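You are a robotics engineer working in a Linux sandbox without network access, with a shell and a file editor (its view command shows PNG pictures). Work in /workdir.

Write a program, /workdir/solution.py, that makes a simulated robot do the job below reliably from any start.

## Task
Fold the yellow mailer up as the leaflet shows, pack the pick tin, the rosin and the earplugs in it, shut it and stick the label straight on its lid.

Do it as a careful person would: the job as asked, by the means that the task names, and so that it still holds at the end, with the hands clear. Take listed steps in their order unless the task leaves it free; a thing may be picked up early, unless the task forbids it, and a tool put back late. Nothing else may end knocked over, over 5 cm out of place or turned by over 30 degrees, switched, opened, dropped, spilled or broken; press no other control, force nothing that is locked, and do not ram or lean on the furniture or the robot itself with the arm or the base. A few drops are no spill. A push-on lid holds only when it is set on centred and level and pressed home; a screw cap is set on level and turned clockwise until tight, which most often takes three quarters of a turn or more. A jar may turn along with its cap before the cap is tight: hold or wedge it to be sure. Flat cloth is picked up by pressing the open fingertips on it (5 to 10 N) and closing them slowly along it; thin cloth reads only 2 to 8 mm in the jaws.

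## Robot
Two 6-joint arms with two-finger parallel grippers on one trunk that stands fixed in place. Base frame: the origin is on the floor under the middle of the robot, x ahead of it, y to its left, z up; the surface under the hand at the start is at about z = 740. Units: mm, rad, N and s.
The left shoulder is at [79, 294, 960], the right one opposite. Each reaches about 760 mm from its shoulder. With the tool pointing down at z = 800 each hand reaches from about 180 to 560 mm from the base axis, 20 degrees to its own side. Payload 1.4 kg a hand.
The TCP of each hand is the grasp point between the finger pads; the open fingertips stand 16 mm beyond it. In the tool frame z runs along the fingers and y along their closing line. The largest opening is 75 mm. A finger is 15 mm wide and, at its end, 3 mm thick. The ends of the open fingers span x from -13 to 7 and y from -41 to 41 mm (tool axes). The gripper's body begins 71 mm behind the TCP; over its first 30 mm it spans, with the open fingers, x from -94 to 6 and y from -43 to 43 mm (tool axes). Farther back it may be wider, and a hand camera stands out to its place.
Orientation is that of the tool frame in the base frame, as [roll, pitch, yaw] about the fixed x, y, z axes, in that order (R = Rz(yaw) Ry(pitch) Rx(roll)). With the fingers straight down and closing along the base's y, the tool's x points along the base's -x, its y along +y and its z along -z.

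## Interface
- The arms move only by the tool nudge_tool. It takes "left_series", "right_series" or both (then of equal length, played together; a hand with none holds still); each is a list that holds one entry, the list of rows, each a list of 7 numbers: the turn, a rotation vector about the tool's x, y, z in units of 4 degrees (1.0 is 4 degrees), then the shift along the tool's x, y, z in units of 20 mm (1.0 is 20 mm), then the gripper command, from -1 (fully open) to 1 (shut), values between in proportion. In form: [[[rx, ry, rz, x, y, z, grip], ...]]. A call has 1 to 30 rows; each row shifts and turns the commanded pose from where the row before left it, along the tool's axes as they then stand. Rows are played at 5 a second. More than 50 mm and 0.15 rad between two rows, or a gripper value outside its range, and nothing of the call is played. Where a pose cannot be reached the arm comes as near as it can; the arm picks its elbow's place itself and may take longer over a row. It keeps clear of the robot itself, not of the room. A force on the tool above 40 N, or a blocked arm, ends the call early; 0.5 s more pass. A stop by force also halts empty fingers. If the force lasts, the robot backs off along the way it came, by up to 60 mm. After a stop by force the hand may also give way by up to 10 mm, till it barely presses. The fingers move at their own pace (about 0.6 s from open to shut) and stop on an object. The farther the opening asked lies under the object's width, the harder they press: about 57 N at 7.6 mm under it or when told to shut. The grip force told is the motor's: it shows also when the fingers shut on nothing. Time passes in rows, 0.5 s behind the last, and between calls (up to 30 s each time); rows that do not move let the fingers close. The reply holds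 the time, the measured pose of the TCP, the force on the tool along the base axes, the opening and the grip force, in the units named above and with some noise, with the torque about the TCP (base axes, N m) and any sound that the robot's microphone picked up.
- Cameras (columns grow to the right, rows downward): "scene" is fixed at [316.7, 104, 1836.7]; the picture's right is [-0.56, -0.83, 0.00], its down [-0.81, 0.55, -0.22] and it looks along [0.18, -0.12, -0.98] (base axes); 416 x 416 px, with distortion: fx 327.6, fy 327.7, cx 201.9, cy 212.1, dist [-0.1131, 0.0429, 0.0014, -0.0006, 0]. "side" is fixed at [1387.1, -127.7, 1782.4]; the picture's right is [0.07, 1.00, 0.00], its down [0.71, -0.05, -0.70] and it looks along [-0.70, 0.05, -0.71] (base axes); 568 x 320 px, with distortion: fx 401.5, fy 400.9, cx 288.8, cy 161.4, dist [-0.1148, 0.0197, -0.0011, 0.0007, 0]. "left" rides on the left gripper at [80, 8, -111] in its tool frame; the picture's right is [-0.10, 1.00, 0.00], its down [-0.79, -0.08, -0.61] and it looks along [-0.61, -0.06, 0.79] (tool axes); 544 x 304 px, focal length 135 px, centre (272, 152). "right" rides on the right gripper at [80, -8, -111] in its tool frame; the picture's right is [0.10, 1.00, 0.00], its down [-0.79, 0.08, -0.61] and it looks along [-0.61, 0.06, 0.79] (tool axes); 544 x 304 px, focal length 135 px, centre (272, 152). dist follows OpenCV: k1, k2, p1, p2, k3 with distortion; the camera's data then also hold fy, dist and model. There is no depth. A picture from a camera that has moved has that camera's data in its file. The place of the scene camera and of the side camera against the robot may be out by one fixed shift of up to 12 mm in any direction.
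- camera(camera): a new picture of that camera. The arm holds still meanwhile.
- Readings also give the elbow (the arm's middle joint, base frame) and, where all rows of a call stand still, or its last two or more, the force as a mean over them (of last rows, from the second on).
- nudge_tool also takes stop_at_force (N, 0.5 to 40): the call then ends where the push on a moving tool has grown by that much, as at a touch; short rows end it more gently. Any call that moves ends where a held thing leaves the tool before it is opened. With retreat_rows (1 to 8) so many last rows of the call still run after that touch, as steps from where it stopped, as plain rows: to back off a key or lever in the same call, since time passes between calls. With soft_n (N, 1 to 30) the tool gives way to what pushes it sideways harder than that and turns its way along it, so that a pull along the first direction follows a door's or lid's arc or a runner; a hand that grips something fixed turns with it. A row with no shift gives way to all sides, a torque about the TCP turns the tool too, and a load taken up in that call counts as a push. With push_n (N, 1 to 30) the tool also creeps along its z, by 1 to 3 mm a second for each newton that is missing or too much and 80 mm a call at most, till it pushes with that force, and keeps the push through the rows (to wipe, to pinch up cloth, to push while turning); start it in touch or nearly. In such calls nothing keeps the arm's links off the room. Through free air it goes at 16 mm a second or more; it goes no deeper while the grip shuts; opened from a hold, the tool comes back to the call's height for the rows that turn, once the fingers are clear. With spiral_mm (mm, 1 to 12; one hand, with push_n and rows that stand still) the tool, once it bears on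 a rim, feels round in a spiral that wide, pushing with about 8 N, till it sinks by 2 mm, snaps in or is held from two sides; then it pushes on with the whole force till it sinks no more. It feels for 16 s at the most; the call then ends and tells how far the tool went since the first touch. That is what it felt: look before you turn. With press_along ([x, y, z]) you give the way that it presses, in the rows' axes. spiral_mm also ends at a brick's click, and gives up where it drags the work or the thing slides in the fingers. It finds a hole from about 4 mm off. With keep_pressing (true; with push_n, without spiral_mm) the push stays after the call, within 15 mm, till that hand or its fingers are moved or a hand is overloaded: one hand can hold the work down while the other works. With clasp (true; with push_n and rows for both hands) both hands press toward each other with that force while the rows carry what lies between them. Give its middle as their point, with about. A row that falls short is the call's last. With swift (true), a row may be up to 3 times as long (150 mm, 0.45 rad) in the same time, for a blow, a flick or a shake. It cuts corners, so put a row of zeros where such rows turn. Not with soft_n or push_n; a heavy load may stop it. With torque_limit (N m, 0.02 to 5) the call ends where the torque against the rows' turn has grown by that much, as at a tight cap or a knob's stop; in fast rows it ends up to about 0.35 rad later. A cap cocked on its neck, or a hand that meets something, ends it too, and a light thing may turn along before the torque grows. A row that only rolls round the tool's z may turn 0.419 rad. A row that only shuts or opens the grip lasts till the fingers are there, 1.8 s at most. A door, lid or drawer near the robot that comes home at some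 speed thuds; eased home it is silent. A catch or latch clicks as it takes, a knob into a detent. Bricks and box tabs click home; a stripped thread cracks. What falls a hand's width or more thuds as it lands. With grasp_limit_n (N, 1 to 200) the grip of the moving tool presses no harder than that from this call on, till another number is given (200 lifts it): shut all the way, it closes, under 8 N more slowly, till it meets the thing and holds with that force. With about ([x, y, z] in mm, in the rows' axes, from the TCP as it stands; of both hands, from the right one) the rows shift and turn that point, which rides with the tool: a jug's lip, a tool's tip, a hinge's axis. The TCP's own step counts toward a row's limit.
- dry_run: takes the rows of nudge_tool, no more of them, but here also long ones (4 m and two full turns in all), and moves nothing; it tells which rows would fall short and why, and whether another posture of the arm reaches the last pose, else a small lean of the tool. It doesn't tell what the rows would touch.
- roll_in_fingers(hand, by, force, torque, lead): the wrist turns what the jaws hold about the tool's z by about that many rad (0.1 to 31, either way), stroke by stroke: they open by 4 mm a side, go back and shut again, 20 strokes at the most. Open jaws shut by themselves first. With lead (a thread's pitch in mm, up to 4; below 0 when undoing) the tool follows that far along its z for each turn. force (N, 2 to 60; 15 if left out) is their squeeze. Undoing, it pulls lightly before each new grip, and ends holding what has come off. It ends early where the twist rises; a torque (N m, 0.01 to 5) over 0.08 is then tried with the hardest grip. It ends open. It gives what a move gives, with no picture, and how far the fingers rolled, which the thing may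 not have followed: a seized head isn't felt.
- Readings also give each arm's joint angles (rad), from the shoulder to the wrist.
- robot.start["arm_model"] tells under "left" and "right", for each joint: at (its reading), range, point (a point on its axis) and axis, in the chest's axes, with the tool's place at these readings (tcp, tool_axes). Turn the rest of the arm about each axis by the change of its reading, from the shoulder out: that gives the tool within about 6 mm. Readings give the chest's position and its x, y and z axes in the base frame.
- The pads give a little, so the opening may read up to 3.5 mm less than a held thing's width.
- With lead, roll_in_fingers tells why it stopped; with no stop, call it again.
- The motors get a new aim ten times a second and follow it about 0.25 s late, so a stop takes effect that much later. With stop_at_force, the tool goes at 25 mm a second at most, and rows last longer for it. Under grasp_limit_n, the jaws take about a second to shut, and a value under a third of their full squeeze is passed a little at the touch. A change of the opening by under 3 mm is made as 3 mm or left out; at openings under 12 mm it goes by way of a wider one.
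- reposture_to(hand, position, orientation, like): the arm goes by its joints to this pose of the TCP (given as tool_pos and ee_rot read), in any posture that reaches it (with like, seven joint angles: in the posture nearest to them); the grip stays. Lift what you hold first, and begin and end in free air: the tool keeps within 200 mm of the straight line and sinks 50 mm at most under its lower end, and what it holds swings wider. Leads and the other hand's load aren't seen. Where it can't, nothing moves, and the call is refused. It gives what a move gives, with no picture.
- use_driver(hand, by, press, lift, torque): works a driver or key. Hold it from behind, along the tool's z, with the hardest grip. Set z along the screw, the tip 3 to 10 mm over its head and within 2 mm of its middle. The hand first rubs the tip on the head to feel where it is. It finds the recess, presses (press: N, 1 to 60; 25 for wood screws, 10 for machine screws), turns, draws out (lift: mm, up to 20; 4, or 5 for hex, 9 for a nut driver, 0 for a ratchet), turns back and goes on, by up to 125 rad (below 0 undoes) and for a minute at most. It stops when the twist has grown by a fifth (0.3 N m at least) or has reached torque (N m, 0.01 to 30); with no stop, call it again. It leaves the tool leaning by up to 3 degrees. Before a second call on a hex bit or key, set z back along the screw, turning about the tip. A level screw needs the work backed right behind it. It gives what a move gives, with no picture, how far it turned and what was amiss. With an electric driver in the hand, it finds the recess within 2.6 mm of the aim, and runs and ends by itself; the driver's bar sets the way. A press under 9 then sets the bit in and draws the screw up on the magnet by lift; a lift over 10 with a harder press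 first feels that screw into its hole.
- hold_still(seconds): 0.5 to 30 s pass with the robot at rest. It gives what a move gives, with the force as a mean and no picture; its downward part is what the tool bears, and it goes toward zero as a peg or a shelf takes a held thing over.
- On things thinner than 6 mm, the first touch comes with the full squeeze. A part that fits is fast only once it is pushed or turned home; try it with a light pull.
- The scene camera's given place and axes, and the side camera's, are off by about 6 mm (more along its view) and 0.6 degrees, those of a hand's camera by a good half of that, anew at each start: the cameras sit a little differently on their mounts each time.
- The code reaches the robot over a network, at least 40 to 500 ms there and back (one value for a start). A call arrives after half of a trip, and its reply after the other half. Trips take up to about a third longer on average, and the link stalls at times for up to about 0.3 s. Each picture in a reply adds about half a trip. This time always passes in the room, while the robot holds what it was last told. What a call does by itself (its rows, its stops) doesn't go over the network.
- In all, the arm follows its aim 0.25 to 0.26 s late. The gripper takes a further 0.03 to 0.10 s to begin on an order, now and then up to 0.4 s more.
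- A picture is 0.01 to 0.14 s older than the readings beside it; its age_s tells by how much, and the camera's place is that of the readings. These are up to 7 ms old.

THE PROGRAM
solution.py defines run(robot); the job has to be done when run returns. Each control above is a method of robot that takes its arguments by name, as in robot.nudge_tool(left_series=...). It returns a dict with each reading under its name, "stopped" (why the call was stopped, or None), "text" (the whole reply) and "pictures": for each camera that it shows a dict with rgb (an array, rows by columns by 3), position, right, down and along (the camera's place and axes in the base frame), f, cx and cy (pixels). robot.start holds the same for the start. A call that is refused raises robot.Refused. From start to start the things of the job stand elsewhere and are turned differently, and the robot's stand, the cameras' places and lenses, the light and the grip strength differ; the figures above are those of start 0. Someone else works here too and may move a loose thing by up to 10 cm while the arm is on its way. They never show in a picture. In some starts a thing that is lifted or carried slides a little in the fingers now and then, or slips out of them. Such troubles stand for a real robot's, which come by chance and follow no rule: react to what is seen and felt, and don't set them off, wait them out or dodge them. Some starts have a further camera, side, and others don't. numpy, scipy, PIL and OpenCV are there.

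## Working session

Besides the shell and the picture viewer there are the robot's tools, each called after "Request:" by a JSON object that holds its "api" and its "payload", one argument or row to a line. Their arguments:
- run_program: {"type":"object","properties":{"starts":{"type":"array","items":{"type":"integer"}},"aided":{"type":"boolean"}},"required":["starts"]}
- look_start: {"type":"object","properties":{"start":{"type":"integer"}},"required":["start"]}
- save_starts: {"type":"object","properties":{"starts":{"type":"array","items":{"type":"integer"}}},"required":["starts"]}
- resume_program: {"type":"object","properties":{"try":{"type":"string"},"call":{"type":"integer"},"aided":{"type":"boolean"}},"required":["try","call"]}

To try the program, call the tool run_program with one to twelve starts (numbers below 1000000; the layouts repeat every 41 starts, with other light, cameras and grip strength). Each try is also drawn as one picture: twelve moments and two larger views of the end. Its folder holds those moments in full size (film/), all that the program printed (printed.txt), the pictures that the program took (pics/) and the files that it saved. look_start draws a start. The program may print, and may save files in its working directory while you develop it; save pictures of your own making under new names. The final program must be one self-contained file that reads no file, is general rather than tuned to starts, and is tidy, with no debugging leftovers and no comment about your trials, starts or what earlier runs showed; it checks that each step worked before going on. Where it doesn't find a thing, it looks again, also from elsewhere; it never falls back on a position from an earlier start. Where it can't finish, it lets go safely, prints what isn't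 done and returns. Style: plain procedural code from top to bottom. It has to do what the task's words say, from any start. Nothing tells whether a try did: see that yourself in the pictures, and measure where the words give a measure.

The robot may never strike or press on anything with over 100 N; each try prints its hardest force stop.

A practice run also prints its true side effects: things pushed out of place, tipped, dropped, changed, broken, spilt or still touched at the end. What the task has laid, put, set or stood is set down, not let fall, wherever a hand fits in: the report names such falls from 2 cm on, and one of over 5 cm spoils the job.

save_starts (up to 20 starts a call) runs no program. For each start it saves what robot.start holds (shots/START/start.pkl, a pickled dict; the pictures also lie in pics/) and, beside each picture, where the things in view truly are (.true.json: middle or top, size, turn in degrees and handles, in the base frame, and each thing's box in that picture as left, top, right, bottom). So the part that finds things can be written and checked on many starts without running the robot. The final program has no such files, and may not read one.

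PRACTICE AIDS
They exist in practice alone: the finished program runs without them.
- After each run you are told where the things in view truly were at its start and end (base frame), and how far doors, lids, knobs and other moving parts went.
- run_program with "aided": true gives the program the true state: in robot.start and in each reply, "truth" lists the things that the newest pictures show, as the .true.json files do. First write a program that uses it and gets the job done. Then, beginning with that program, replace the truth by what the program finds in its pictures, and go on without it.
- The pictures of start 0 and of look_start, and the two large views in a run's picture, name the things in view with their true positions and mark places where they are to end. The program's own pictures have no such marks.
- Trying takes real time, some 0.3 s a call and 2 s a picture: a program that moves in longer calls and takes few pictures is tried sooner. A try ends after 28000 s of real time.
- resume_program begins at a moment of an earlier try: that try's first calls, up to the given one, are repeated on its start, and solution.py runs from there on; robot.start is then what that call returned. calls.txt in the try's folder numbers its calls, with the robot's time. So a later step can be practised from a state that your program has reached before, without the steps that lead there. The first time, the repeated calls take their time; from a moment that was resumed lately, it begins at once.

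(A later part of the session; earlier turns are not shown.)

```bash
cd /workdir && cat src/10_motion.py && cat src/25_paths.py
```

```text
"""Fold the mailer, pack it, shut it and label it.

Lengths are in mm, forces in N, angles of poses and creases in degrees.
"""
import itertools
import re
from collections import namedtuple
from types import SimpleNamespace

import cv2
import numpy as np
from scipy.ndimage import map_coordinates
from scipy.sparse.csgraph import dijkstra
from scipy.spatial.distance import cdist
from scipy.spatial.transform import Rotation

HANDS = ('left', 'right')
SIDE = {'left': 1, 'right': -1}
OTHER = {'left': 'right', 'right': 'left'}
TABLE = 740.0
UP = np.array([0.0, 0.0, 1.0])

S = SimpleNamespace()  # the robot and all that is known so far


class GiveUp(Exception):
    """A step of the job cannot be done."""


# ---------------------------------------------------------------- geometry

def turn(axis, rad):
    x, y, z = axis
    k = np.array([[0, -z, y], [z, 0, -x], [-y, x, 0]])
    return np.eye(3) + np.sin(rad) * k + (1 - np.cos(rad)) * k @ k


def rot_x(deg):
    return turn((1, 0, 0), np.radians(deg))


def rot_y(deg):
    return turn((0, 1, 0), np.radians(deg))


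def rot_z(deg):
    return turn((0, 0, 1), np.radians(deg))


def from_vector(vector):
    size = np.linalg.norm(vector)
    return turn(vector / size, size) if size > 1e-12 else np.eye(3)


def to_vector(rot):
    return Rotation.from_matrix(rot).as_rotvec()


def vec(*values):
    return np.array(values, float)


def unit(vector):
    return vector / np.linalg.norm(vector, axis=-1, keepdims=True).clip(1e-9)


def cos(deg):
    return np.cos(np.radians(deg))


def sin(deg):
    return np.sin(np.radians(deg))


def wrap(deg, period=360):
    return (deg + period / 2) % period - period / 2


def tool(yaw=0, tilt=0, roll=0, spin=0):
    """Tool pointing down, its fingers tilted ahead and rolled to the left, all turned by yaw."""
    return rot_z(yaw) @ rot_x(roll) @ rot_y(-tilt) @ np.diag([-1.0, 1, -1]) @ rot_z(spin)


# ---------------------------------------------------------------- arms

JOINTS = [0, 1, 3, 4, 5, 6]                         # the readings that belong to real joints
STIFFNESS = vec(80, 80, 80, 10, 10, 10)             # N m / rad
STICTION = vec(4.5, 14, 11, 7, 7.5, 7) / 1000       # rad by which a joint trails its aim
TIP = vec(0, 0, 14)                                 # end of the shut fingers in the tool frame
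OPEN, SHUT = 75, 0

Way = namedtuple('Way', 'point rot force tip jaws', defaults=((0, 0, 0), TIP, None))


def read_arm(hand):
    model = S.reading['arm_model'][hand]
    chest = np.array(S.reading['chest position'])
    return SimpleNamespace(
        at=np.array(model['at'])[JOINTS], limits=np.array(model['range'])[JOINTS],
        points=np.array(model['point'])[JOINTS] + chest, axes=unit(np.array(model['axis'])[JOINTS]),
        tcp=np.array(model['tcp']) + chest, rot=Rotation.from_matrix(np.array(model['tool_axes']).T).as_matrix(),
        offset=np.zeros(6), mount=np.zeros(6), opening=OPEN, load=[])


def forward(hand, q):
    """Place, orientation and Jacobian of the TCP."""
    arm = S.arm[hand]
    rot, shift, points, axes = np.eye(3), np.zeros(3), [], []
    for point, axis, angle in zip(arm.points, arm.axes, q - arm.at):
        points.append(rot @ point + shift)
        axes.append(rot @ axis)
        rot = rot @ turn(axis, angle)
        shift = points[-1] - rot @ point
    tcp = rot @ arm.tcp + shift
    return tcp, rot @ arm.rot, np.vstack([np.cross(axes, tcp - points).T, np.transpose(axes)])


def inverse(hand, tcp, rot, near):
    """Joint angles for a pose, or None where it is out of reach."""
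    arm = S.arm[hand]
    low, high = (arm.limits + arm.offset[:, None] + [0.03, -0.03]).T
    weight = vec(1, 1, 1, 200, 200, 200)
    for q in (near, vec(0.5, 0.7, 1.4, 0.7, 1.57, 1.2), vec(0.5, 0.7, 1.4, 0.7, 1.57, -1.2)):
        for _ in range(40):
            here, facing, jacobian = forward(hand, q)
            miss = np.r_[tcp - here, to_vector(rot @ facing.T)] * weight
            if np.linalg.norm(miss) < 0.05:
                return q
            jacobian = jacobian * weight[:, None]
            change = np.linalg.solve(jacobian.T @ jacobian + 25 * np.eye(6), jacobian.T @ miss)
            q = np.clip(q + change * min(1, 0.4 / np.abs(change).max()), low, high)
    return None


def joints_for(hand, way, near=None):
    near = S.arm[hand].goal if near is None else near
    return inverse(hand, way.point - way.rot @ way.tip, way.rot, near)


def read_joints(hand):
    return np.array(S.reading[hand + '_joint angles'])[JOINTS]


def read_pose(hand):
    return (np.array(S.reading[hand + '_tool_pos']),
            Rotation.from_euler('xyz', S.reading[hand + '_ee_rot']).as_matrix())


def where(hand, tip=TIP):
    """Where a point of the tool really is, and how the tool is turned."""
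    tcp, rot, _ = forward(hand, read_joints(hand) + S.arm[hand].offset)
    return Way(tcp + rot @ tip, rot, tip=tip)


def felt(hand):
    return np.array(S.reading.get(hand + '_mean force', S.reading[hand + '_contact_force']))


def opening(hand):
    return S.reading[hand + '_opening']


def take_over(hand):
    """Plan on from where the arm has come to rest."""
    arm = S.arm[hand]
    arm.aim, arm.goal = read_pose(hand), read_joints(hand) + arm.offset
    arm.force, arm.drift = np.zeros(3), np.zeros(6)


def motor_aim(hand, motors):
    arm = S.arm[hand]
    return *forward(hand, np.clip(motors, *(arm.limits + [0.005, -0.005]).T))[:2], arm.opening


def aim_for(hand, q, force, tip):
    """The pose to command so that the soft arm rests at q while its tip pushes with this force."""
    arm = S.arm[hand]
    arm.drift = np.clip(arm.drift + (q - arm.goal) / 0.004, -1, 1)
    arm.goal, arm.force = q, force
    _, rot, jacobian = forward(hand, q)
    torque = (jacobian[:3].T @ force + jacobian[3:].T @ np.cross(rot @ tip, force)) / 1000
    motors = q - arm.offset + torque / STIFFNESS + arm.drift * STICTION
    return motor_aim(hand, motors)


def plan(hand, ways, step):
    """Aims that lead the tip along straight lines through these ways."""
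    arm, aims = S.arm[hand], []
    for way in ways:
        arm.opening = arm.opening if way.jaws is None else way.jaws
        tcp, rot, _ = forward(hand, arm.goal)
        point, force, swing = tcp + rot @ way.tip, arm.force, to_vector(rot.T @ way.rot)
        rows = np.linalg.norm([way.point - point, swing, way.force - force], axis=1) / (step, 0.1, 4)
        rows = max(1, int(np.ceil(rows.max() - 0.02)))
        for share in np.arange(1, rows + 1) / rows:
            between = Way(point + share * (way.point - point), rot @ from_vector(share * swing), tip=way.tip)
            q = joints_for(hand, between)
            if q is None or np.abs(q - arm.goal).max() > 0.7:
                take_over(hand)
                raise GiveUp(f'the {hand} hand cannot reach {np.round(between.point)}')
            aims.append(aim_for(hand, q, force + share * (way.force - force), way.tip))
    return aims


def in_steps(hand, aims):
    """These aims, with more in between where a row cannot go that far."""
    steps, (start, facing) = [], S.arm[hand].aim
    for tcp, rot, jaws in aims:
        swing = to_vector(facing.T @ rot)
        parts = int(max(np.linalg.norm(tcp - start) / 49, np.linalg.norm(swing) / 0.147)) + 1
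        steps += [(start + share * (tcp - start), facing @ from_vector(share * swing), jaws)
                  for share in np.arange(1, parts + 1) / parts]
        start, facing = tcp, rot
    return steps


def row_to(hand, tcp, rot, jaws):
    (start, facing), S.arm[hand].aim = S.arm[hand].aim, (tcp, rot)
    return [*(np.degrees(to_vector(facing.T @ rot)) / 4).tolist(), *(facing.T @ (tcp - start) / 20).tolist(),
            float(1 - 2 * jaws / OPEN)]


def play(aims, rest=0, **options):
    """Play the aims of one or both hands; tells whether they were played to their end.
    Any stop takes the aims of both hands away, so that a hand that holds something down gets its own back."""
    moving, done = list(aims), True
    while any(aims.values()) or rest:
        aims = {hand: in_steps(hand, aims[hand]) for hand in aims}
        count, rest = max(map(len, aims.values())) + rest, 0
        for hand, steps in aims.items():
            steps += (steps[-1:] or [(*S.arm[hand].aim, S.arm[hand].opening)]) * (count - len(steps))
        S.reading = S.robot.nudge_tool(**options, **{hand + '_series': [[row_to(hand, *aim) for aim in steps[:30]]]
                                                     for hand, steps in aims.items()})
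        S.clicks += S.reading['text'].count('click')
        stop = S.reading['stopped']
        lost = re.search(r'row (\d+).*held thing left', stop or '')
        aims = {hand: steps[int(lost[1]) - 1 if lost else 30:] for hand, steps in aims.items()}
        if stop:
            for hand in HANDS:
                aims.setdefault(hand, [(*S.arm[hand].aim, S.arm[hand].opening)] * done)
                S.arm[hand].aim = read_pose(hand)
        if not lost and (stop or 'out of reach' in S.reading['text']):
            for hand in moving if done else HANDS:
                take_over(hand)
            aims, options, done = {hand: aims[hand] for hand in aims if done and hand not in moving}, {}, False
    return done


def move(hand, *ways, step=30, rest=0, jaws=None, **options):
    """Lead the tip along straight lines, by step mm a row."""
    if jaws is not None:
        S.arm[hand].opening = jaws
    return play({hand: plan(hand, ways, step)}, rest, **options)


def plan_swing(hand, ways):
    """Aims that turn all joints evenly from way to way."""
    arm, aims = S.arm[hand], []
    for way in ways:
        start, end = arm.goal, joints_for(hand, way)
        if end is None:
            take_over(hand)
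            raise GiveUp(f'the {hand} hand cannot reach {np.round(way.point)}')
        rows = int(np.linalg.norm((end - start) * vec(1.3, 1, 1, 1, 1, 1)) / 0.12) + 1
        aims += [aim_for(hand, start + (end - start) * row / rows, np.zeros(3), TIP) for row in range(1, rows + 1)]
    return aims


def swing(hand, *ways, rest=0, jaws=None):
    """Go through free air."""
    if jaws is not None:
        S.arm[hand].opening = jaws
    return play({hand: plan_swing(hand, ways)}, rest)


def settle(hand, within=1.5):
    """Take up what the joints' friction has left of the last move."""
    arm = S.arm[hand]
    for _ in range(3):
        miss = arm.goal - arm.offset - read_joints(hand)
        if np.linalg.norm(forward(hand, arm.goal)[0] - where(hand, np.zeros(3)).point) < within:
            return
        off = np.abs(miss) > 0.002
        onward = arm.drift * miss > 0
        drift = np.where(onward, arm.drift + miss / STICTION, 0.9 * np.sign(miss))
        arm.drift = np.where(off, drift, 0).clip(-2.5, 2.5)
        play({hand: [motor_aim(hand, arm.goal - arm.offset + arm.drift * STICTION)]}, rest=1)


def set_jaws(hand, width, rest=3, **options):
    S.arm[hand].opening = width
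    return play({hand: []}, rest, **options)


def wait(seconds):
    S.reading = S.robot.hold_still(seconds=seconds)


def begin(robot):
    S.robot, S.reading = robot, robot.start
    S.arm = {hand: read_arm(hand) for hand in HANDS}
    S.things, S.clicks = {'stand': STAND}, 0
    for hand in HANDS:
        take_over(hand)


# ---------------------------------------------------------------- ways through free air

FINGER = [(0, 2, 10, 6), (-8, 3, -2, 9), (-2, 5, -18, 9), (-20, 4, -14, 9), (-34, 6, -28, 10), (-6, 9, -38, 13),
          (-50, 9, -42, 12), (-28, 12, -52, 15), (-2, 13, -58, 14), (-68, 12, -56, 14), (-88, 13, -62, 13)]
RAIL = [(x, y, -82, 16) for x in (-82, -56, -32, -6) for y in (-37, -12, 12, 37)]
MOTORS = [(-44, 0, -112, 34), (-44, 0, -140, 34), (-44, 0, -168, 34)]
CAMERA = [(82, 0, -112, 22), (52, 0, -120, 12), (28, 0, -122, 12), (2, 0, -122, 14)]

Box = namedtuple('Box', 'middle yaw size')
STAND = Box(vec(0, 0, 825), 0, (320, 900, 50))


def arm_balls(hand):
    """Balls that fill an arm's shape: for each joint, the centres and radii of those that it carries."""
    arm = S.arm[hand]
    shoulder, elbow, wrist, hinge = arm.points[1:5]
    knee = wrist + 0.97 * turn(arm.axes[3], 0.24) @ (elbow - wrist)
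    fingers = [(x, side * (y + arm.opening / 2), z, radius) for x, y, z, radius in FINGER for side in (1, -1)]
    balls = np.array(fingers + RAIL + MOTORS + CAMERA + arm.load, float)
    return {1: (np.linspace(shoulder, elbow, 7), np.full(7, 44)), 2: (np.linspace(knee, wrist, 8), np.full(8, 38)),
            3: (np.array([hinge + 30 * arm.axes[4], (wrist + hinge) / 2]), np.full(2, 38)),
            5: (arm.tcp + balls[:, :3] @ arm.rot.T, balls[:, 3])}


def balls_at(hand, postures):
    """The balls' centres for each of these postures, and their radii."""
    arm, balls = S.arm[hand], arm_balls(hand)
    rot, shift, centres = np.eye(3)[None], np.zeros((1, 3)), []
    for joint, angles in enumerate((np.atleast_2d(postures) - arm.at).T):
        pivot = rot @ arm.points[joint] + shift
        rot = rot @ Rotation.from_rotvec(np.outer(angles, arm.axes[joint])).as_matrix()
        shift = pivot - rot @ arm.points[joint]
        if joint in balls:
            centres.append(balls[joint][0] @ rot.transpose(0, 2, 1) + shift[:, None])
    return np.concatenate(centres, axis=1), np.concatenate([radii for _, radii in balls.values()])


def card_distance(points, mailer, skip=()):
    """How far the points are from the mailer; 80 stands for more."""
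    distance = np.full(points.shape[:-1], 80.0)
    for name, (rot, shift) in unfold(mailer).items():
        local, corners = (points - shift) @ rot, np.array(PANELS[name].outline, float)
        near = np.linalg.norm(local - local.clip((*corners.min(axis=0), 0), (*corners.max(axis=0), 0)), axis=-1) < 80
        if name not in skip and near.any():
            sides, offsets = np.roll(corners, -1, axis=0) - corners, local[near][:, None, :2] - corners
            cross = sides[:, 0] * offsets[..., 1] - sides[:, 1] * offsets[..., 0]
            shares = ((offsets * sides).sum(axis=-1) / (sides ** 2).sum(axis=-1)).clip(0, 1)
            beside = np.linalg.norm(offsets - shares[..., None] * sides, axis=-1).min(axis=1)
            beside[(cross >= 0).all(axis=1) | (cross <= 0).all(axis=1)] = 0
            distance[near] = np.minimum(distance[near], np.hypot(beside, local[near][:, 2]) - CARD / 2)
    return distance


def box_distance(points, box):
    local = (points - box.middle) @ rot_z(box.yaw)
    return np.linalg.norm((np.abs(local) - np.array(box.size) / 2).clip(0), axis=-1)


def room(hand, postures, skip=()):
    """For each posture, how far the arm keeps from all around it that is not named in skip."""
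    centres, radii = balls_at(hand, postures)
    others, sizes = balls_at(OTHER[hand], S.arm[OTHER[hand]].goal)
    gaps = [(cdist(centres.reshape(-1, 3), others[0]) - sizes).min(axis=1).reshape(centres.shape[:2]),
            card_distance(centres, S.mailer, skip), centres[..., 2] - TABLE + 100 * ('table' in skip)]
    gaps += [box_distance(centres, box) for name, box in S.things.items() if name not in skip]
    return (np.min(gaps, axis=0) - radii).min(axis=1)


def stations(start, end, step):
    return np.linspace(start, end, int(np.linalg.norm((end - start) * vec(1.3, 1, 1, 1, 1, 1)) / step) + 2)


def route(hand, end):
    """The postures of a short way to the end that keeps clear of everything."""
    arm, chance = S.arm[hand], np.random.default_rng(1)
    ends = np.array([arm.goal, end])
    tight, places = room(hand, ends), balls_at(hand, ends)[0]

    def is_clear(postures, margin):
        away = np.linalg.norm(balls_at(hand, postures)[0][:, None] - places, axis=-1).mean(axis=-1)
        return room(hand, postures) > np.minimum(margin, (tight - 2 + away * margin / 150).min(axis=1))

    if is_clear(stations(*ends, 0.04), 25).all():
        return [end]
    nodes = [*ends, joints_for(hand, home(hand))]
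    for posture in ends:
        tcp, rot, _ = forward(hand, posture)
        for back, up, out in itertools.product((0, 50, 110), (0, 50, 120), (0, 100)):
            nodes.append(inverse(hand, tcp - back * rot[:, 2] + (0, SIDE[hand] * out, up), rot, posture))
    nodes = np.array([node for node in nodes if node is not None])
    for margin in (25, 18, 12, 6):
        blend = chance.random((80, 1))
        more = blend * chance.choice(nodes, 80) + (1 - blend) * chance.choice(nodes, 80) + chance.normal(0, 0.2, (80, 6))
        nodes = np.vstack([nodes, more.clip(*(arm.limits + arm.offset[:, None] + [0.03, -0.03]).T)])
        usable = np.vstack([ends, nodes[2:][is_clear(nodes[2:], margin)]])
        lengths = cdist(usable, usable) + 0.3
        for _ in range(150):
            before, path = dijkstra(lengths, indices=1, return_predecessors=True)[1], [0]
            while before[path[-1]] >= 0:
                path.append(before[path[-1]])
            if path[-1] != 1:
                break
            blocked = next(((a, b) for a, b in zip(path, path[1:])
                            if not is_clear(stations(usable[a], usable[b], 0.04), margin).all()), None)
            if blocked is None:
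                return usable[path[1:]]
            lengths[blocked] = lengths[blocked[::-1]] = 0
    raise GiveUp(f'the {hand} hand finds no free way')


def travel(hand, way, jaws=None, rest=0):
    """Go round all that is in the way; the jaws take their opening on the way."""
    arm, end = S.arm[hand], joints_for(hand, way)
    if end is None:
        raise GiveUp(f'the {hand} hand cannot reach {np.round(way.point)}')
    if jaws is not None:
        arm.opening = jaws
    aims = []
    for posture in route(hand, end):
        aims += aims[-1:] + [aim_for(hand, q, np.zeros(3), TIP) for q in stations(arm.goal, posture, 0.12)[1:]]
    return play({hand: aims}, rest)
```

```bash
cd /workdir && cat src/20_vision.py src/30_survey.py
```

```text
# ---------------------------------------------------------------- the mailer
# Its frame: origin on the table under the middle of the bottom, x toward the lid, y to the left.

CARD = 3.0
DEPTH, WIDTH, HEIGHT = 59.0, 103.4, 74.0    # from the middle to the bottom's creases; height of a wall
LID = 115.6                                 # from the lid's crease to that of the tuck flap

Panel = namedtuple('Panel', 'parent crease outward outline')


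def cut_blank():
    """The panels of the flat blank, each after the one that it hangs on."""
    def mirrored(half):
        return half + [(x, -y) for x, y in reversed(half)]

    panels = {
        'bottom': Panel(None, None, None, mirrored([(-DEPTH, WIDTH), (DEPTH, WIDTH)])),
        'front': Panel('bottom', (-DEPTH, 0), (-1, 0), mirrored([(-132.5, 11), (-132.5, 100), (-DEPTH, 100)])),
        'back': Panel('bottom', (DEPTH, 0), (1, 0), mirrored([(DEPTH, 100), (132.7, 100)])),
        'lid': Panel('back', (132.7, 0), (1, 0), mirrored([(132.7, 92), (248.3, 92)])),
        'tuck': Panel('lid', (248.3, 0), (1, 0), mirrored([(248.3, 87), (296, 87), (310, 81), (315, 68)]))}
    ear = [(62, 100), (62, 151), (66, 155), (115, 155), (128.5, 131), (131, 100)]
    wing = [(137, 92), (139.5, 108), (149, 125), (165, 142), (184, 156), (219, 156), (241, 92)]
    for hand, side in SIDE.items():
        for name, parent, outline in (
                ('front ear', 'front', [(-x, y) for x, y in ear]), ('back ear', 'back', ear), ('wing', 'lid', wing),
                ('outer', 'bottom', [(-60, WIDTH), (-60, 177.4), (60, 177.4), (60, WIDTH)]),
                ('rim', hand + ' outer', [(-58, 177.4), (-58, 184.1), (58, 184.1), (58, 177.4)]),
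                ('inner', hand + ' rim', [(-56, 184.1), (-53.5, 257), (53.5, 257), (56, 184.1)])):
            outline = [(x, side * y) for x, y in outline]
            panels[f'{hand} {name}'] = Panel(parent, (0, outline[0][1]), (0, side), outline)
    return panels


PANELS = cut_blank()
CREASES = list(PANELS)[1:]


def flat_mailer(x, y, yaw):
    return {'x': x, 'y': y, 'yaw': yaw, **dict.fromkeys(CREASES, 0.0)}


def unfold(mailer):
    """For each panel, the turn and shift that take its place in the blank to its place in the room."""
    frames = {'bottom': (rot_z(mailer['yaw']), vec(mailer['x'], mailer['y'], TABLE + CARD / 2))}
    for name in CREASES:
        panel = PANELS[name]
        rot, shift = frames[panel.parent]
        bend = turn((panel.outward[1], -panel.outward[0], 0), np.radians(mailer[name]))
        pivot = vec(*panel.crease, 0)
        frames[name] = rot @ bend, shift + rot @ (pivot - bend @ pivot)
    return frames


def on_panel(name, x, y, z=0, mailer=None):
    """The place in the room of a point of the blank; z is its height over the card's middle."""
    rot, shift = unfold(mailer or S.mailer)[name]
    return shift + rot @ (x, y, z)


def edge_samples():
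    """Points along the panels' edges: panel number, place in the blank, direction out of the panel."""
    numbers, points, normals = [], [], []
    for number, panel in enumerate(PANELS.values()):
        corners = np.array(panel.outline, float)
        for start, end in zip(corners, np.roll(corners, -1, axis=0)):
            length = np.linalg.norm(end - start)
            normal = vec(end[1] - start[1], start[0] - end[0]) / length
            normal *= np.sign(normal @ (start - corners.mean(axis=0)))
            count = int(length / 6) if length > 12 and abs(start[0] + 132.5) + abs(length - 22) > 1 else 0
            for share in (np.arange(count) + 0.5) / max(count, 1):
                numbers.append(number)
                points.append([*(start + share * (end - start)), 0])
                normals.append([*normal, 0])
    return np.array(numbers), np.array(points), np.array(normals)


EDGE_PANEL, EDGE_POINT, EDGE_NORMAL = edge_samples()


def placed(mailer, numbers, points):
    rots, shifts = map(np.array, zip(*unfold(mailer).values()))
    return np.einsum('nij,nj->ni', rots[numbers], points) + shifts[numbers]


def card_hits(mailer, origin, targets):
    """For rays from origin through the targets, the share of the way at which each panel is met."""
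    hits = np.full((len(PANELS), len(targets)), np.inf)
    for number, (name, (rot, shift)) in enumerate(unfold(mailer).items()):
        start, way = (origin - shift) @ rot, (targets - origin) @ rot
        share = -start[2] / np.where(np.abs(way[:, 2]) < 1e-9, 1e-9, way[:, 2])
        corners = np.array(PANELS[name].outline, float)
        sides = np.roll(corners, -1, axis=0) - corners
        offsets = (start[:2] + share[:, None] * way[:, :2])[:, None] - corners
        cross = sides[:, 0] * offsets[..., 1] - sides[:, 1] * offsets[..., 0]
        inside = ((cross >= 0).all(axis=1) | (cross <= 0).all(axis=1)) & (share > 0)
        hits[number, inside] = share[inside]
    return hits


# ---------------------------------------------------------------- pictures

def develop(camera, picture):
    """A picture with its camera's data and with maps of brightness and of yellow."""
    view = SimpleNamespace(camera=camera, rgb=picture['rgb'].astype(np.float32), lens=picture.get('dist'),
                           focus=vec(picture['f'], picture.get('fy', picture['f'])),
                           centre=vec(picture['cx'], picture['cy']))
    axes = np.array([picture['right'], picture['down'], picture['along']]).T
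    view.place, view.axes = np.array(picture['position']), Rotation.from_matrix(axes).as_matrix()
    red, green, blue = np.moveaxis(view.rgb, 2, 0)
    view.bright, view.chroma = (red + green) / 2, (red + green) / 2 - blue
    view.yellow = (view.chroma > 0.5 * view.bright + 5) & (green > 0.6 * red) & (green < 1.1 * red)
    if camera in HANDS:
        tcp, rot = read_pose(camera)
        view.joints, view.seat = read_joints(camera), (rot.T @ (view.place - tcp), rot.T @ view.axes)
        view.place, view.axes = camera_pose(view, S.arm[camera].offset, S.arm[camera].mount)
    return view


def camera_pose(view, offset, mount):
    tcp, rot, _ = forward(view.camera, view.joints + offset)
    return tcp + rot @ (view.seat[0] + mount[:3]), rot @ from_vector(mount[3:]) @ view.seat[1]


def snap(camera):
    return develop(camera, S.robot.camera(camera=camera)['pictures'][camera])


def project(view, points, pose=None):
    place, axes = pose or (view.place, view.axes)
    local = (points - place) @ axes
    flat = local[..., :2] / np.maximum(local[..., 2:], 1e-3)
    if view.lens is not None:
        square = np.minimum((flat ** 2).sum(axis=-1, keepdims=True), 1.5)
        flat = flat * (1 + view.lens[0] * square + view.lens[1] * square ** 2)
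    return (flat * view.focus + view.centre).clip(-5000, 5000)


def sample(image, pixels):
    return map_coordinates(image, [pixels[..., 1], pixels[..., 0]], output=np.float32, order=1, cval=np.nan)


def least_squares(residual, start, spread, scale, rounds=4):
    """Robust fit of parameters that are known to lie near zero by about spread; also gives their doubt."""
    values = start
    for _ in range(rounds):
        miss = residual(values)
        slope = np.array([residual(values + step) - miss for step in np.diag(spread * 1e-3)]).T * 1e3
        weight = 1 / (1 + (miss / scale) ** 2) / scale ** 2
        normal = slope.T @ (slope * weight[:, None]) + np.eye(len(values))
        values = values - spread * np.linalg.solve(normal, slope.T @ (weight * miss) + values / spread)
    return values, spread * np.sqrt(np.diag(np.linalg.inv(normal)))


def outline_in(view, mailer, pose=None):
    """The mailer's visible edge points: their numbers, places in the blank, pixels, outward directions
    in the picture, and whether more card lies behind them."""
    place, axes = pose or (view.place, view.axes)
    middle = placed(mailer, EDGE_PANEL, EDGE_POINT)
    out, up = (placed(mailer, EDGE_PANEL, EDGE_POINT + way) - middle for way in (EDGE_NORMAL, UP))
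    along = np.cross(out, up)
    across = unit(np.cross(along, middle - place))
    across *= np.sign((across * out).sum(axis=1))[:, None]
    lift = np.sign(((place - middle) * up).sum(axis=1))[:, None] * CARD / 2
    points = middle + up * lift
    pixels = project(view, points, pose)
    tangent = unit(project(view, points + along, pose) - pixels)
    normal = project(view, points + across, pose) - pixels
    normal = unit(normal - tangent * (normal * tangent).sum(axis=1)[:, None])
    distance = np.linalg.norm(points - place, axis=1)
    hidden = (card_hits(mailer, place, points) < 1 - 6 / distance).any(axis=0)
    beyond = card_hits(mailer, place, points + across * (2 + distance[:, None] / 100)).min(axis=0)
    height, width = view.bright.shape
    keep = (~hidden & (np.abs(beyond - 1) * distance > 8) & ((points - place) @ axes[:, 2] > 20)
            & (pixels > 3).all(axis=1) & (pixels < (width - 4, height - 4)).all(axis=1))
    return EDGE_PANEL[keep], (EDGE_POINT + UP * lift)[keep], pixels[keep], normal[keep], np.isfinite(beyond[keep])


def match_outline(view, mailer, reach, pose=None):
    """Find the mailer's silhouette within reach pixels of where it is expected."""
    numbers, points, pixels, normals, backed = outline_in(view, mailer, pose)
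    steps = np.arange(-reach - 2, reach + 3.1, 0.5)
    lines = pixels[:, None] + normals[:, None] * steps[:, None]
    chroma, bright = sample(view.chroma, lines), sample(view.bright, lines)
    yellow = sample(view.yellow, lines) > 0.5
    border = yellow[:, :-10] & ~yellow[:, 10:] & (bright[:, 10:] > 0.4 * bright[:, :-10])
    fall = np.nan_to_num(chroma[:, 3:-7] - chroma[:, 5:-5]).clip(0)
    best = (fall * border / (1 + (steps[4:-6] / reach) ** 2)).argmax(axis=1)
    weight = fall ** 2 * (np.abs(np.arange(fall.shape[1]) - best[:, None]) <= 2)
    shift = (weight * steps[4:-6]).sum(axis=1) / (weight.sum(axis=1) + 1e-9)
    good = ~backed & ((fall * border).max(axis=1) > 8)
    return numbers[good], points[good], (pixels + normals * shift[:, None])[good], normals[good]


def fit_camera(view, mailer):
    """Where the camera must be for its picture to show this mailer; None if it does not."""
    def moved(change):
        return view.place + change[:3], from_vector(change[3:]) @ view.axes

    def residual(change):
        return ((project(view, points, moved(change)) - pixels) * normals).sum(axis=1)

    change = np.zeros(6)
    for reach in (20, 12, 7, 4, 2.5):
        numbers, points, pixels, normals = match_outline(view, mailer, reach, moved(change))
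        if len(points) < 50:
            return None
        points = placed(mailer, numbers, points)
        change, _ = least_squares(residual, change, vec(30, 30, 30, 0.1, 0.1, 0.1), reach / 4)
    return moved(change) if np.median(np.abs(residual(change))) < 0.6 else None


def top_view(view, image, height, step):
    """An image laid out on the plane at this height: rows along x from 0, columns along y from -700."""
    x, y = np.meshgrid(np.arange(0, 900, step), np.arange(-700, 700, step), indexing='ij')
    return sample(image, project(view, np.dstack([x, y, np.full(x.shape, height)])))


def find_blank(views):
    """The rough place of the flat blank, and how well it fits there."""
    step, half = 5, 72
    votes = sum(np.nan_to_num(top_view(view, np.where(view.yellow, 1, -1.0 * (view.bright > 60)), TABLE, step))
                for view in views)
    votes = cv2.copyMakeBorder(np.sign(votes).astype(np.float32), half, half, half, half, cv2.BORDER_CONSTANT)
    best = (-1, None)
    for yaw in range(-180, 180, 3):
        shape = np.zeros((2 * half + 1, 2 * half + 1), np.float32)
        for panel in PANELS.values():
            corners = (np.array(panel.outline) @ rot_z(yaw)[:2, :2].T)[:, ::-1] / step + half
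            cv2.fillPoly(shape, [np.round(corners).astype(np.int32)], 1)
        pattern = 2 * shape - cv2.dilate(shape, np.ones((11, 11)))
        _, score, _, (column, row) = cv2.minMaxLoc(cv2.matchTemplate(votes, pattern, cv2.TM_CCORR))
        if score / np.abs(pattern).sum() > best[0]:
            best = score / np.abs(pattern).sum(), flat_mailer(row * step, column * step - 700, yaw)
    return best


def fit_arms(views, mailer):
    """Find the joints' zero errors and the cameras' seats from views of the flat blank.
    Gives the blank's place and the share of the views that agree."""
    def residual(values):
        shift, misses = vec(*values[24:26], 0), []
        for view, (place, axes) in seen:
            own = values[:12] if view.camera == 'left' else values[12:24]
            model, facing = camera_pose(view, own[:6], own[6:])
            place, axes = middle + shift + rot_z(values[26]) @ (place - middle), rot_z(values[26]) @ axes
            misses += [place - model + 170 * (axes - facing)[:, 2], 250 * to_vector(axes @ facing.T)]
        return np.concatenate(misses)

    middle = vec(mailer['x'], mailer['y'], 0)
    seen = [(view, pose) for view in views if (pose := fit_camera(view, mailer))]
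    if min(sum(view.camera == hand for view, _ in seen) for hand in HANDS) < 4:
        return mailer, 0
    own = [0.02, 0.015, 0.015, 0.03, 0.03, 0.03, 2, 2, 2, 0.007, 0.007, 0.007]
    values, spread = np.zeros(27), vec(*own, *own, 30, 30, 5)
    for scale in (20, 5, 1.5):
        values, _ = least_squares(residual, values, spread, scale, rounds=2)
    for hand, own in zip(HANDS, (values[:12], values[12:24])):
        S.arm[hand].goal = S.arm[hand].goal + own[:6] - S.arm[hand].offset
        S.arm[hand].offset, S.arm[hand].mount = own[:6], own[6:]
    agree = np.mean(np.abs(residual(values)).reshape(-1, 6).max(axis=1) < 6)
    return flat_mailer(*(vec(mailer['x'], mailer['y'], mailer['yaw']) + values[24:])), agree


def track(views, creases=(), reaches=(14, 8, 4, 2.5), mailer=None):
    """Fit the mailer's place and these creases to the views. Gives the fit and the doubt of each value."""
    def changed(values):
        return {**mailer, **{name: mailer[name] + value for name, value in zip(names, values)}}

    def residual(values):
        state = changed(values)
        return np.concatenate([((project(view, placed(state, numbers, points)) - pixels) * normals).sum(axis=1)
                               for view, (numbers, points, pixels, normals) in zip(views, matches)])

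    mailer, names = mailer or S.mailer, ['x', 'y', 'yaw', *creases]
    values, spread = np.zeros(len(names)), vec(8, 8, 3, *[6] * len(creases))
    for reach in reaches:
        matches = [match_outline(view, changed(values), reach) for view in views]
        values, doubt = least_squares(residual, values, spread, max(1, reach / 3), rounds=2)
    return changed(values), dict(zip(names, doubt))


# ---------------------------------------------------------------- getting one's bearings

EYE, GAZE = vec(80, 0, -111), vec(-0.61, 0, 0.79)   # a hand camera's place and axis in the tool frame


def hand_tool(hand, yaw=0, tilt=0, roll=0, spin=0):
    """The orientation for the left hand, or its mirror image for the right."""
    side = SIDE[hand]
    return tool(side * yaw, tilt, side * roll, side * spin)


def home(hand):
    return Way(vec(260, SIDE[hand] * 330, 960), hand_tool(hand, 0, 10))


def looking_at(target, rot, distance):
    return Way(np.array(target, float), rot, tip=EYE + distance * GAZE)


def look(hand, way):
    (travel if hasattr(S, 'mailer') else swing)(hand, way, rest=1)
    return snap(hand)


def survey():
    """Find the blank and learn from it how far each arm is from where it reads."""
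    for attempt in range(4):
        play({hand: plan_swing(hand, [home(hand)]) for hand in HANDS})
        views = [snap('scene')] * (attempt > 0)
        for hand in HANDS:
            views.append(look(hand, Way(vec(330, SIDE[hand] * (170 - 30 * attempt), 960), hand_tool(hand, -25))))
            swing(hand, home(hand))
        score, mailer = find_blank(views)
        if score < 0.45:
            continue
        target, views = on_panel('bottom', 30, 0, mailer=mailer), []
        for hand in HANDS:
            for *angles, aside in ((-30, 0, 0, 0, 0), (-20, 10, 0, 70, 0), (-20, 15, -30, 90, 60), (0, 10, -45, 0, -40),
                                   (-40, 30, 0, -30, 0), (-30, 10, 0, -80, 0), (-30, -15, 0, 0, 100)):
                rot = hand_tool(hand, *angles)
                distance = (TABLE + 95 - target[2] + (rot @ (EYE - TIP))[2]) / -(rot @ GAZE)[2]
                for nearer in (0, 50, 100, 150):
                    way = looking_at(target + (0, SIDE[hand] * (aside + nearer), 0), rot, min(distance, 330))
                    way = way._replace(point=way.point + UP * max(0, distance - 330) * -(rot @ GAZE)[2])
                    if joints_for(hand, way) is not None:
                        views.append(look(hand, way))
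                        break
            swing(hand, home(hand))
        S.mailer, agree = fit_arms(views, mailer)
        if agree > 0.85:
            return
    raise GiveUp('the flat mailer was not found')
```

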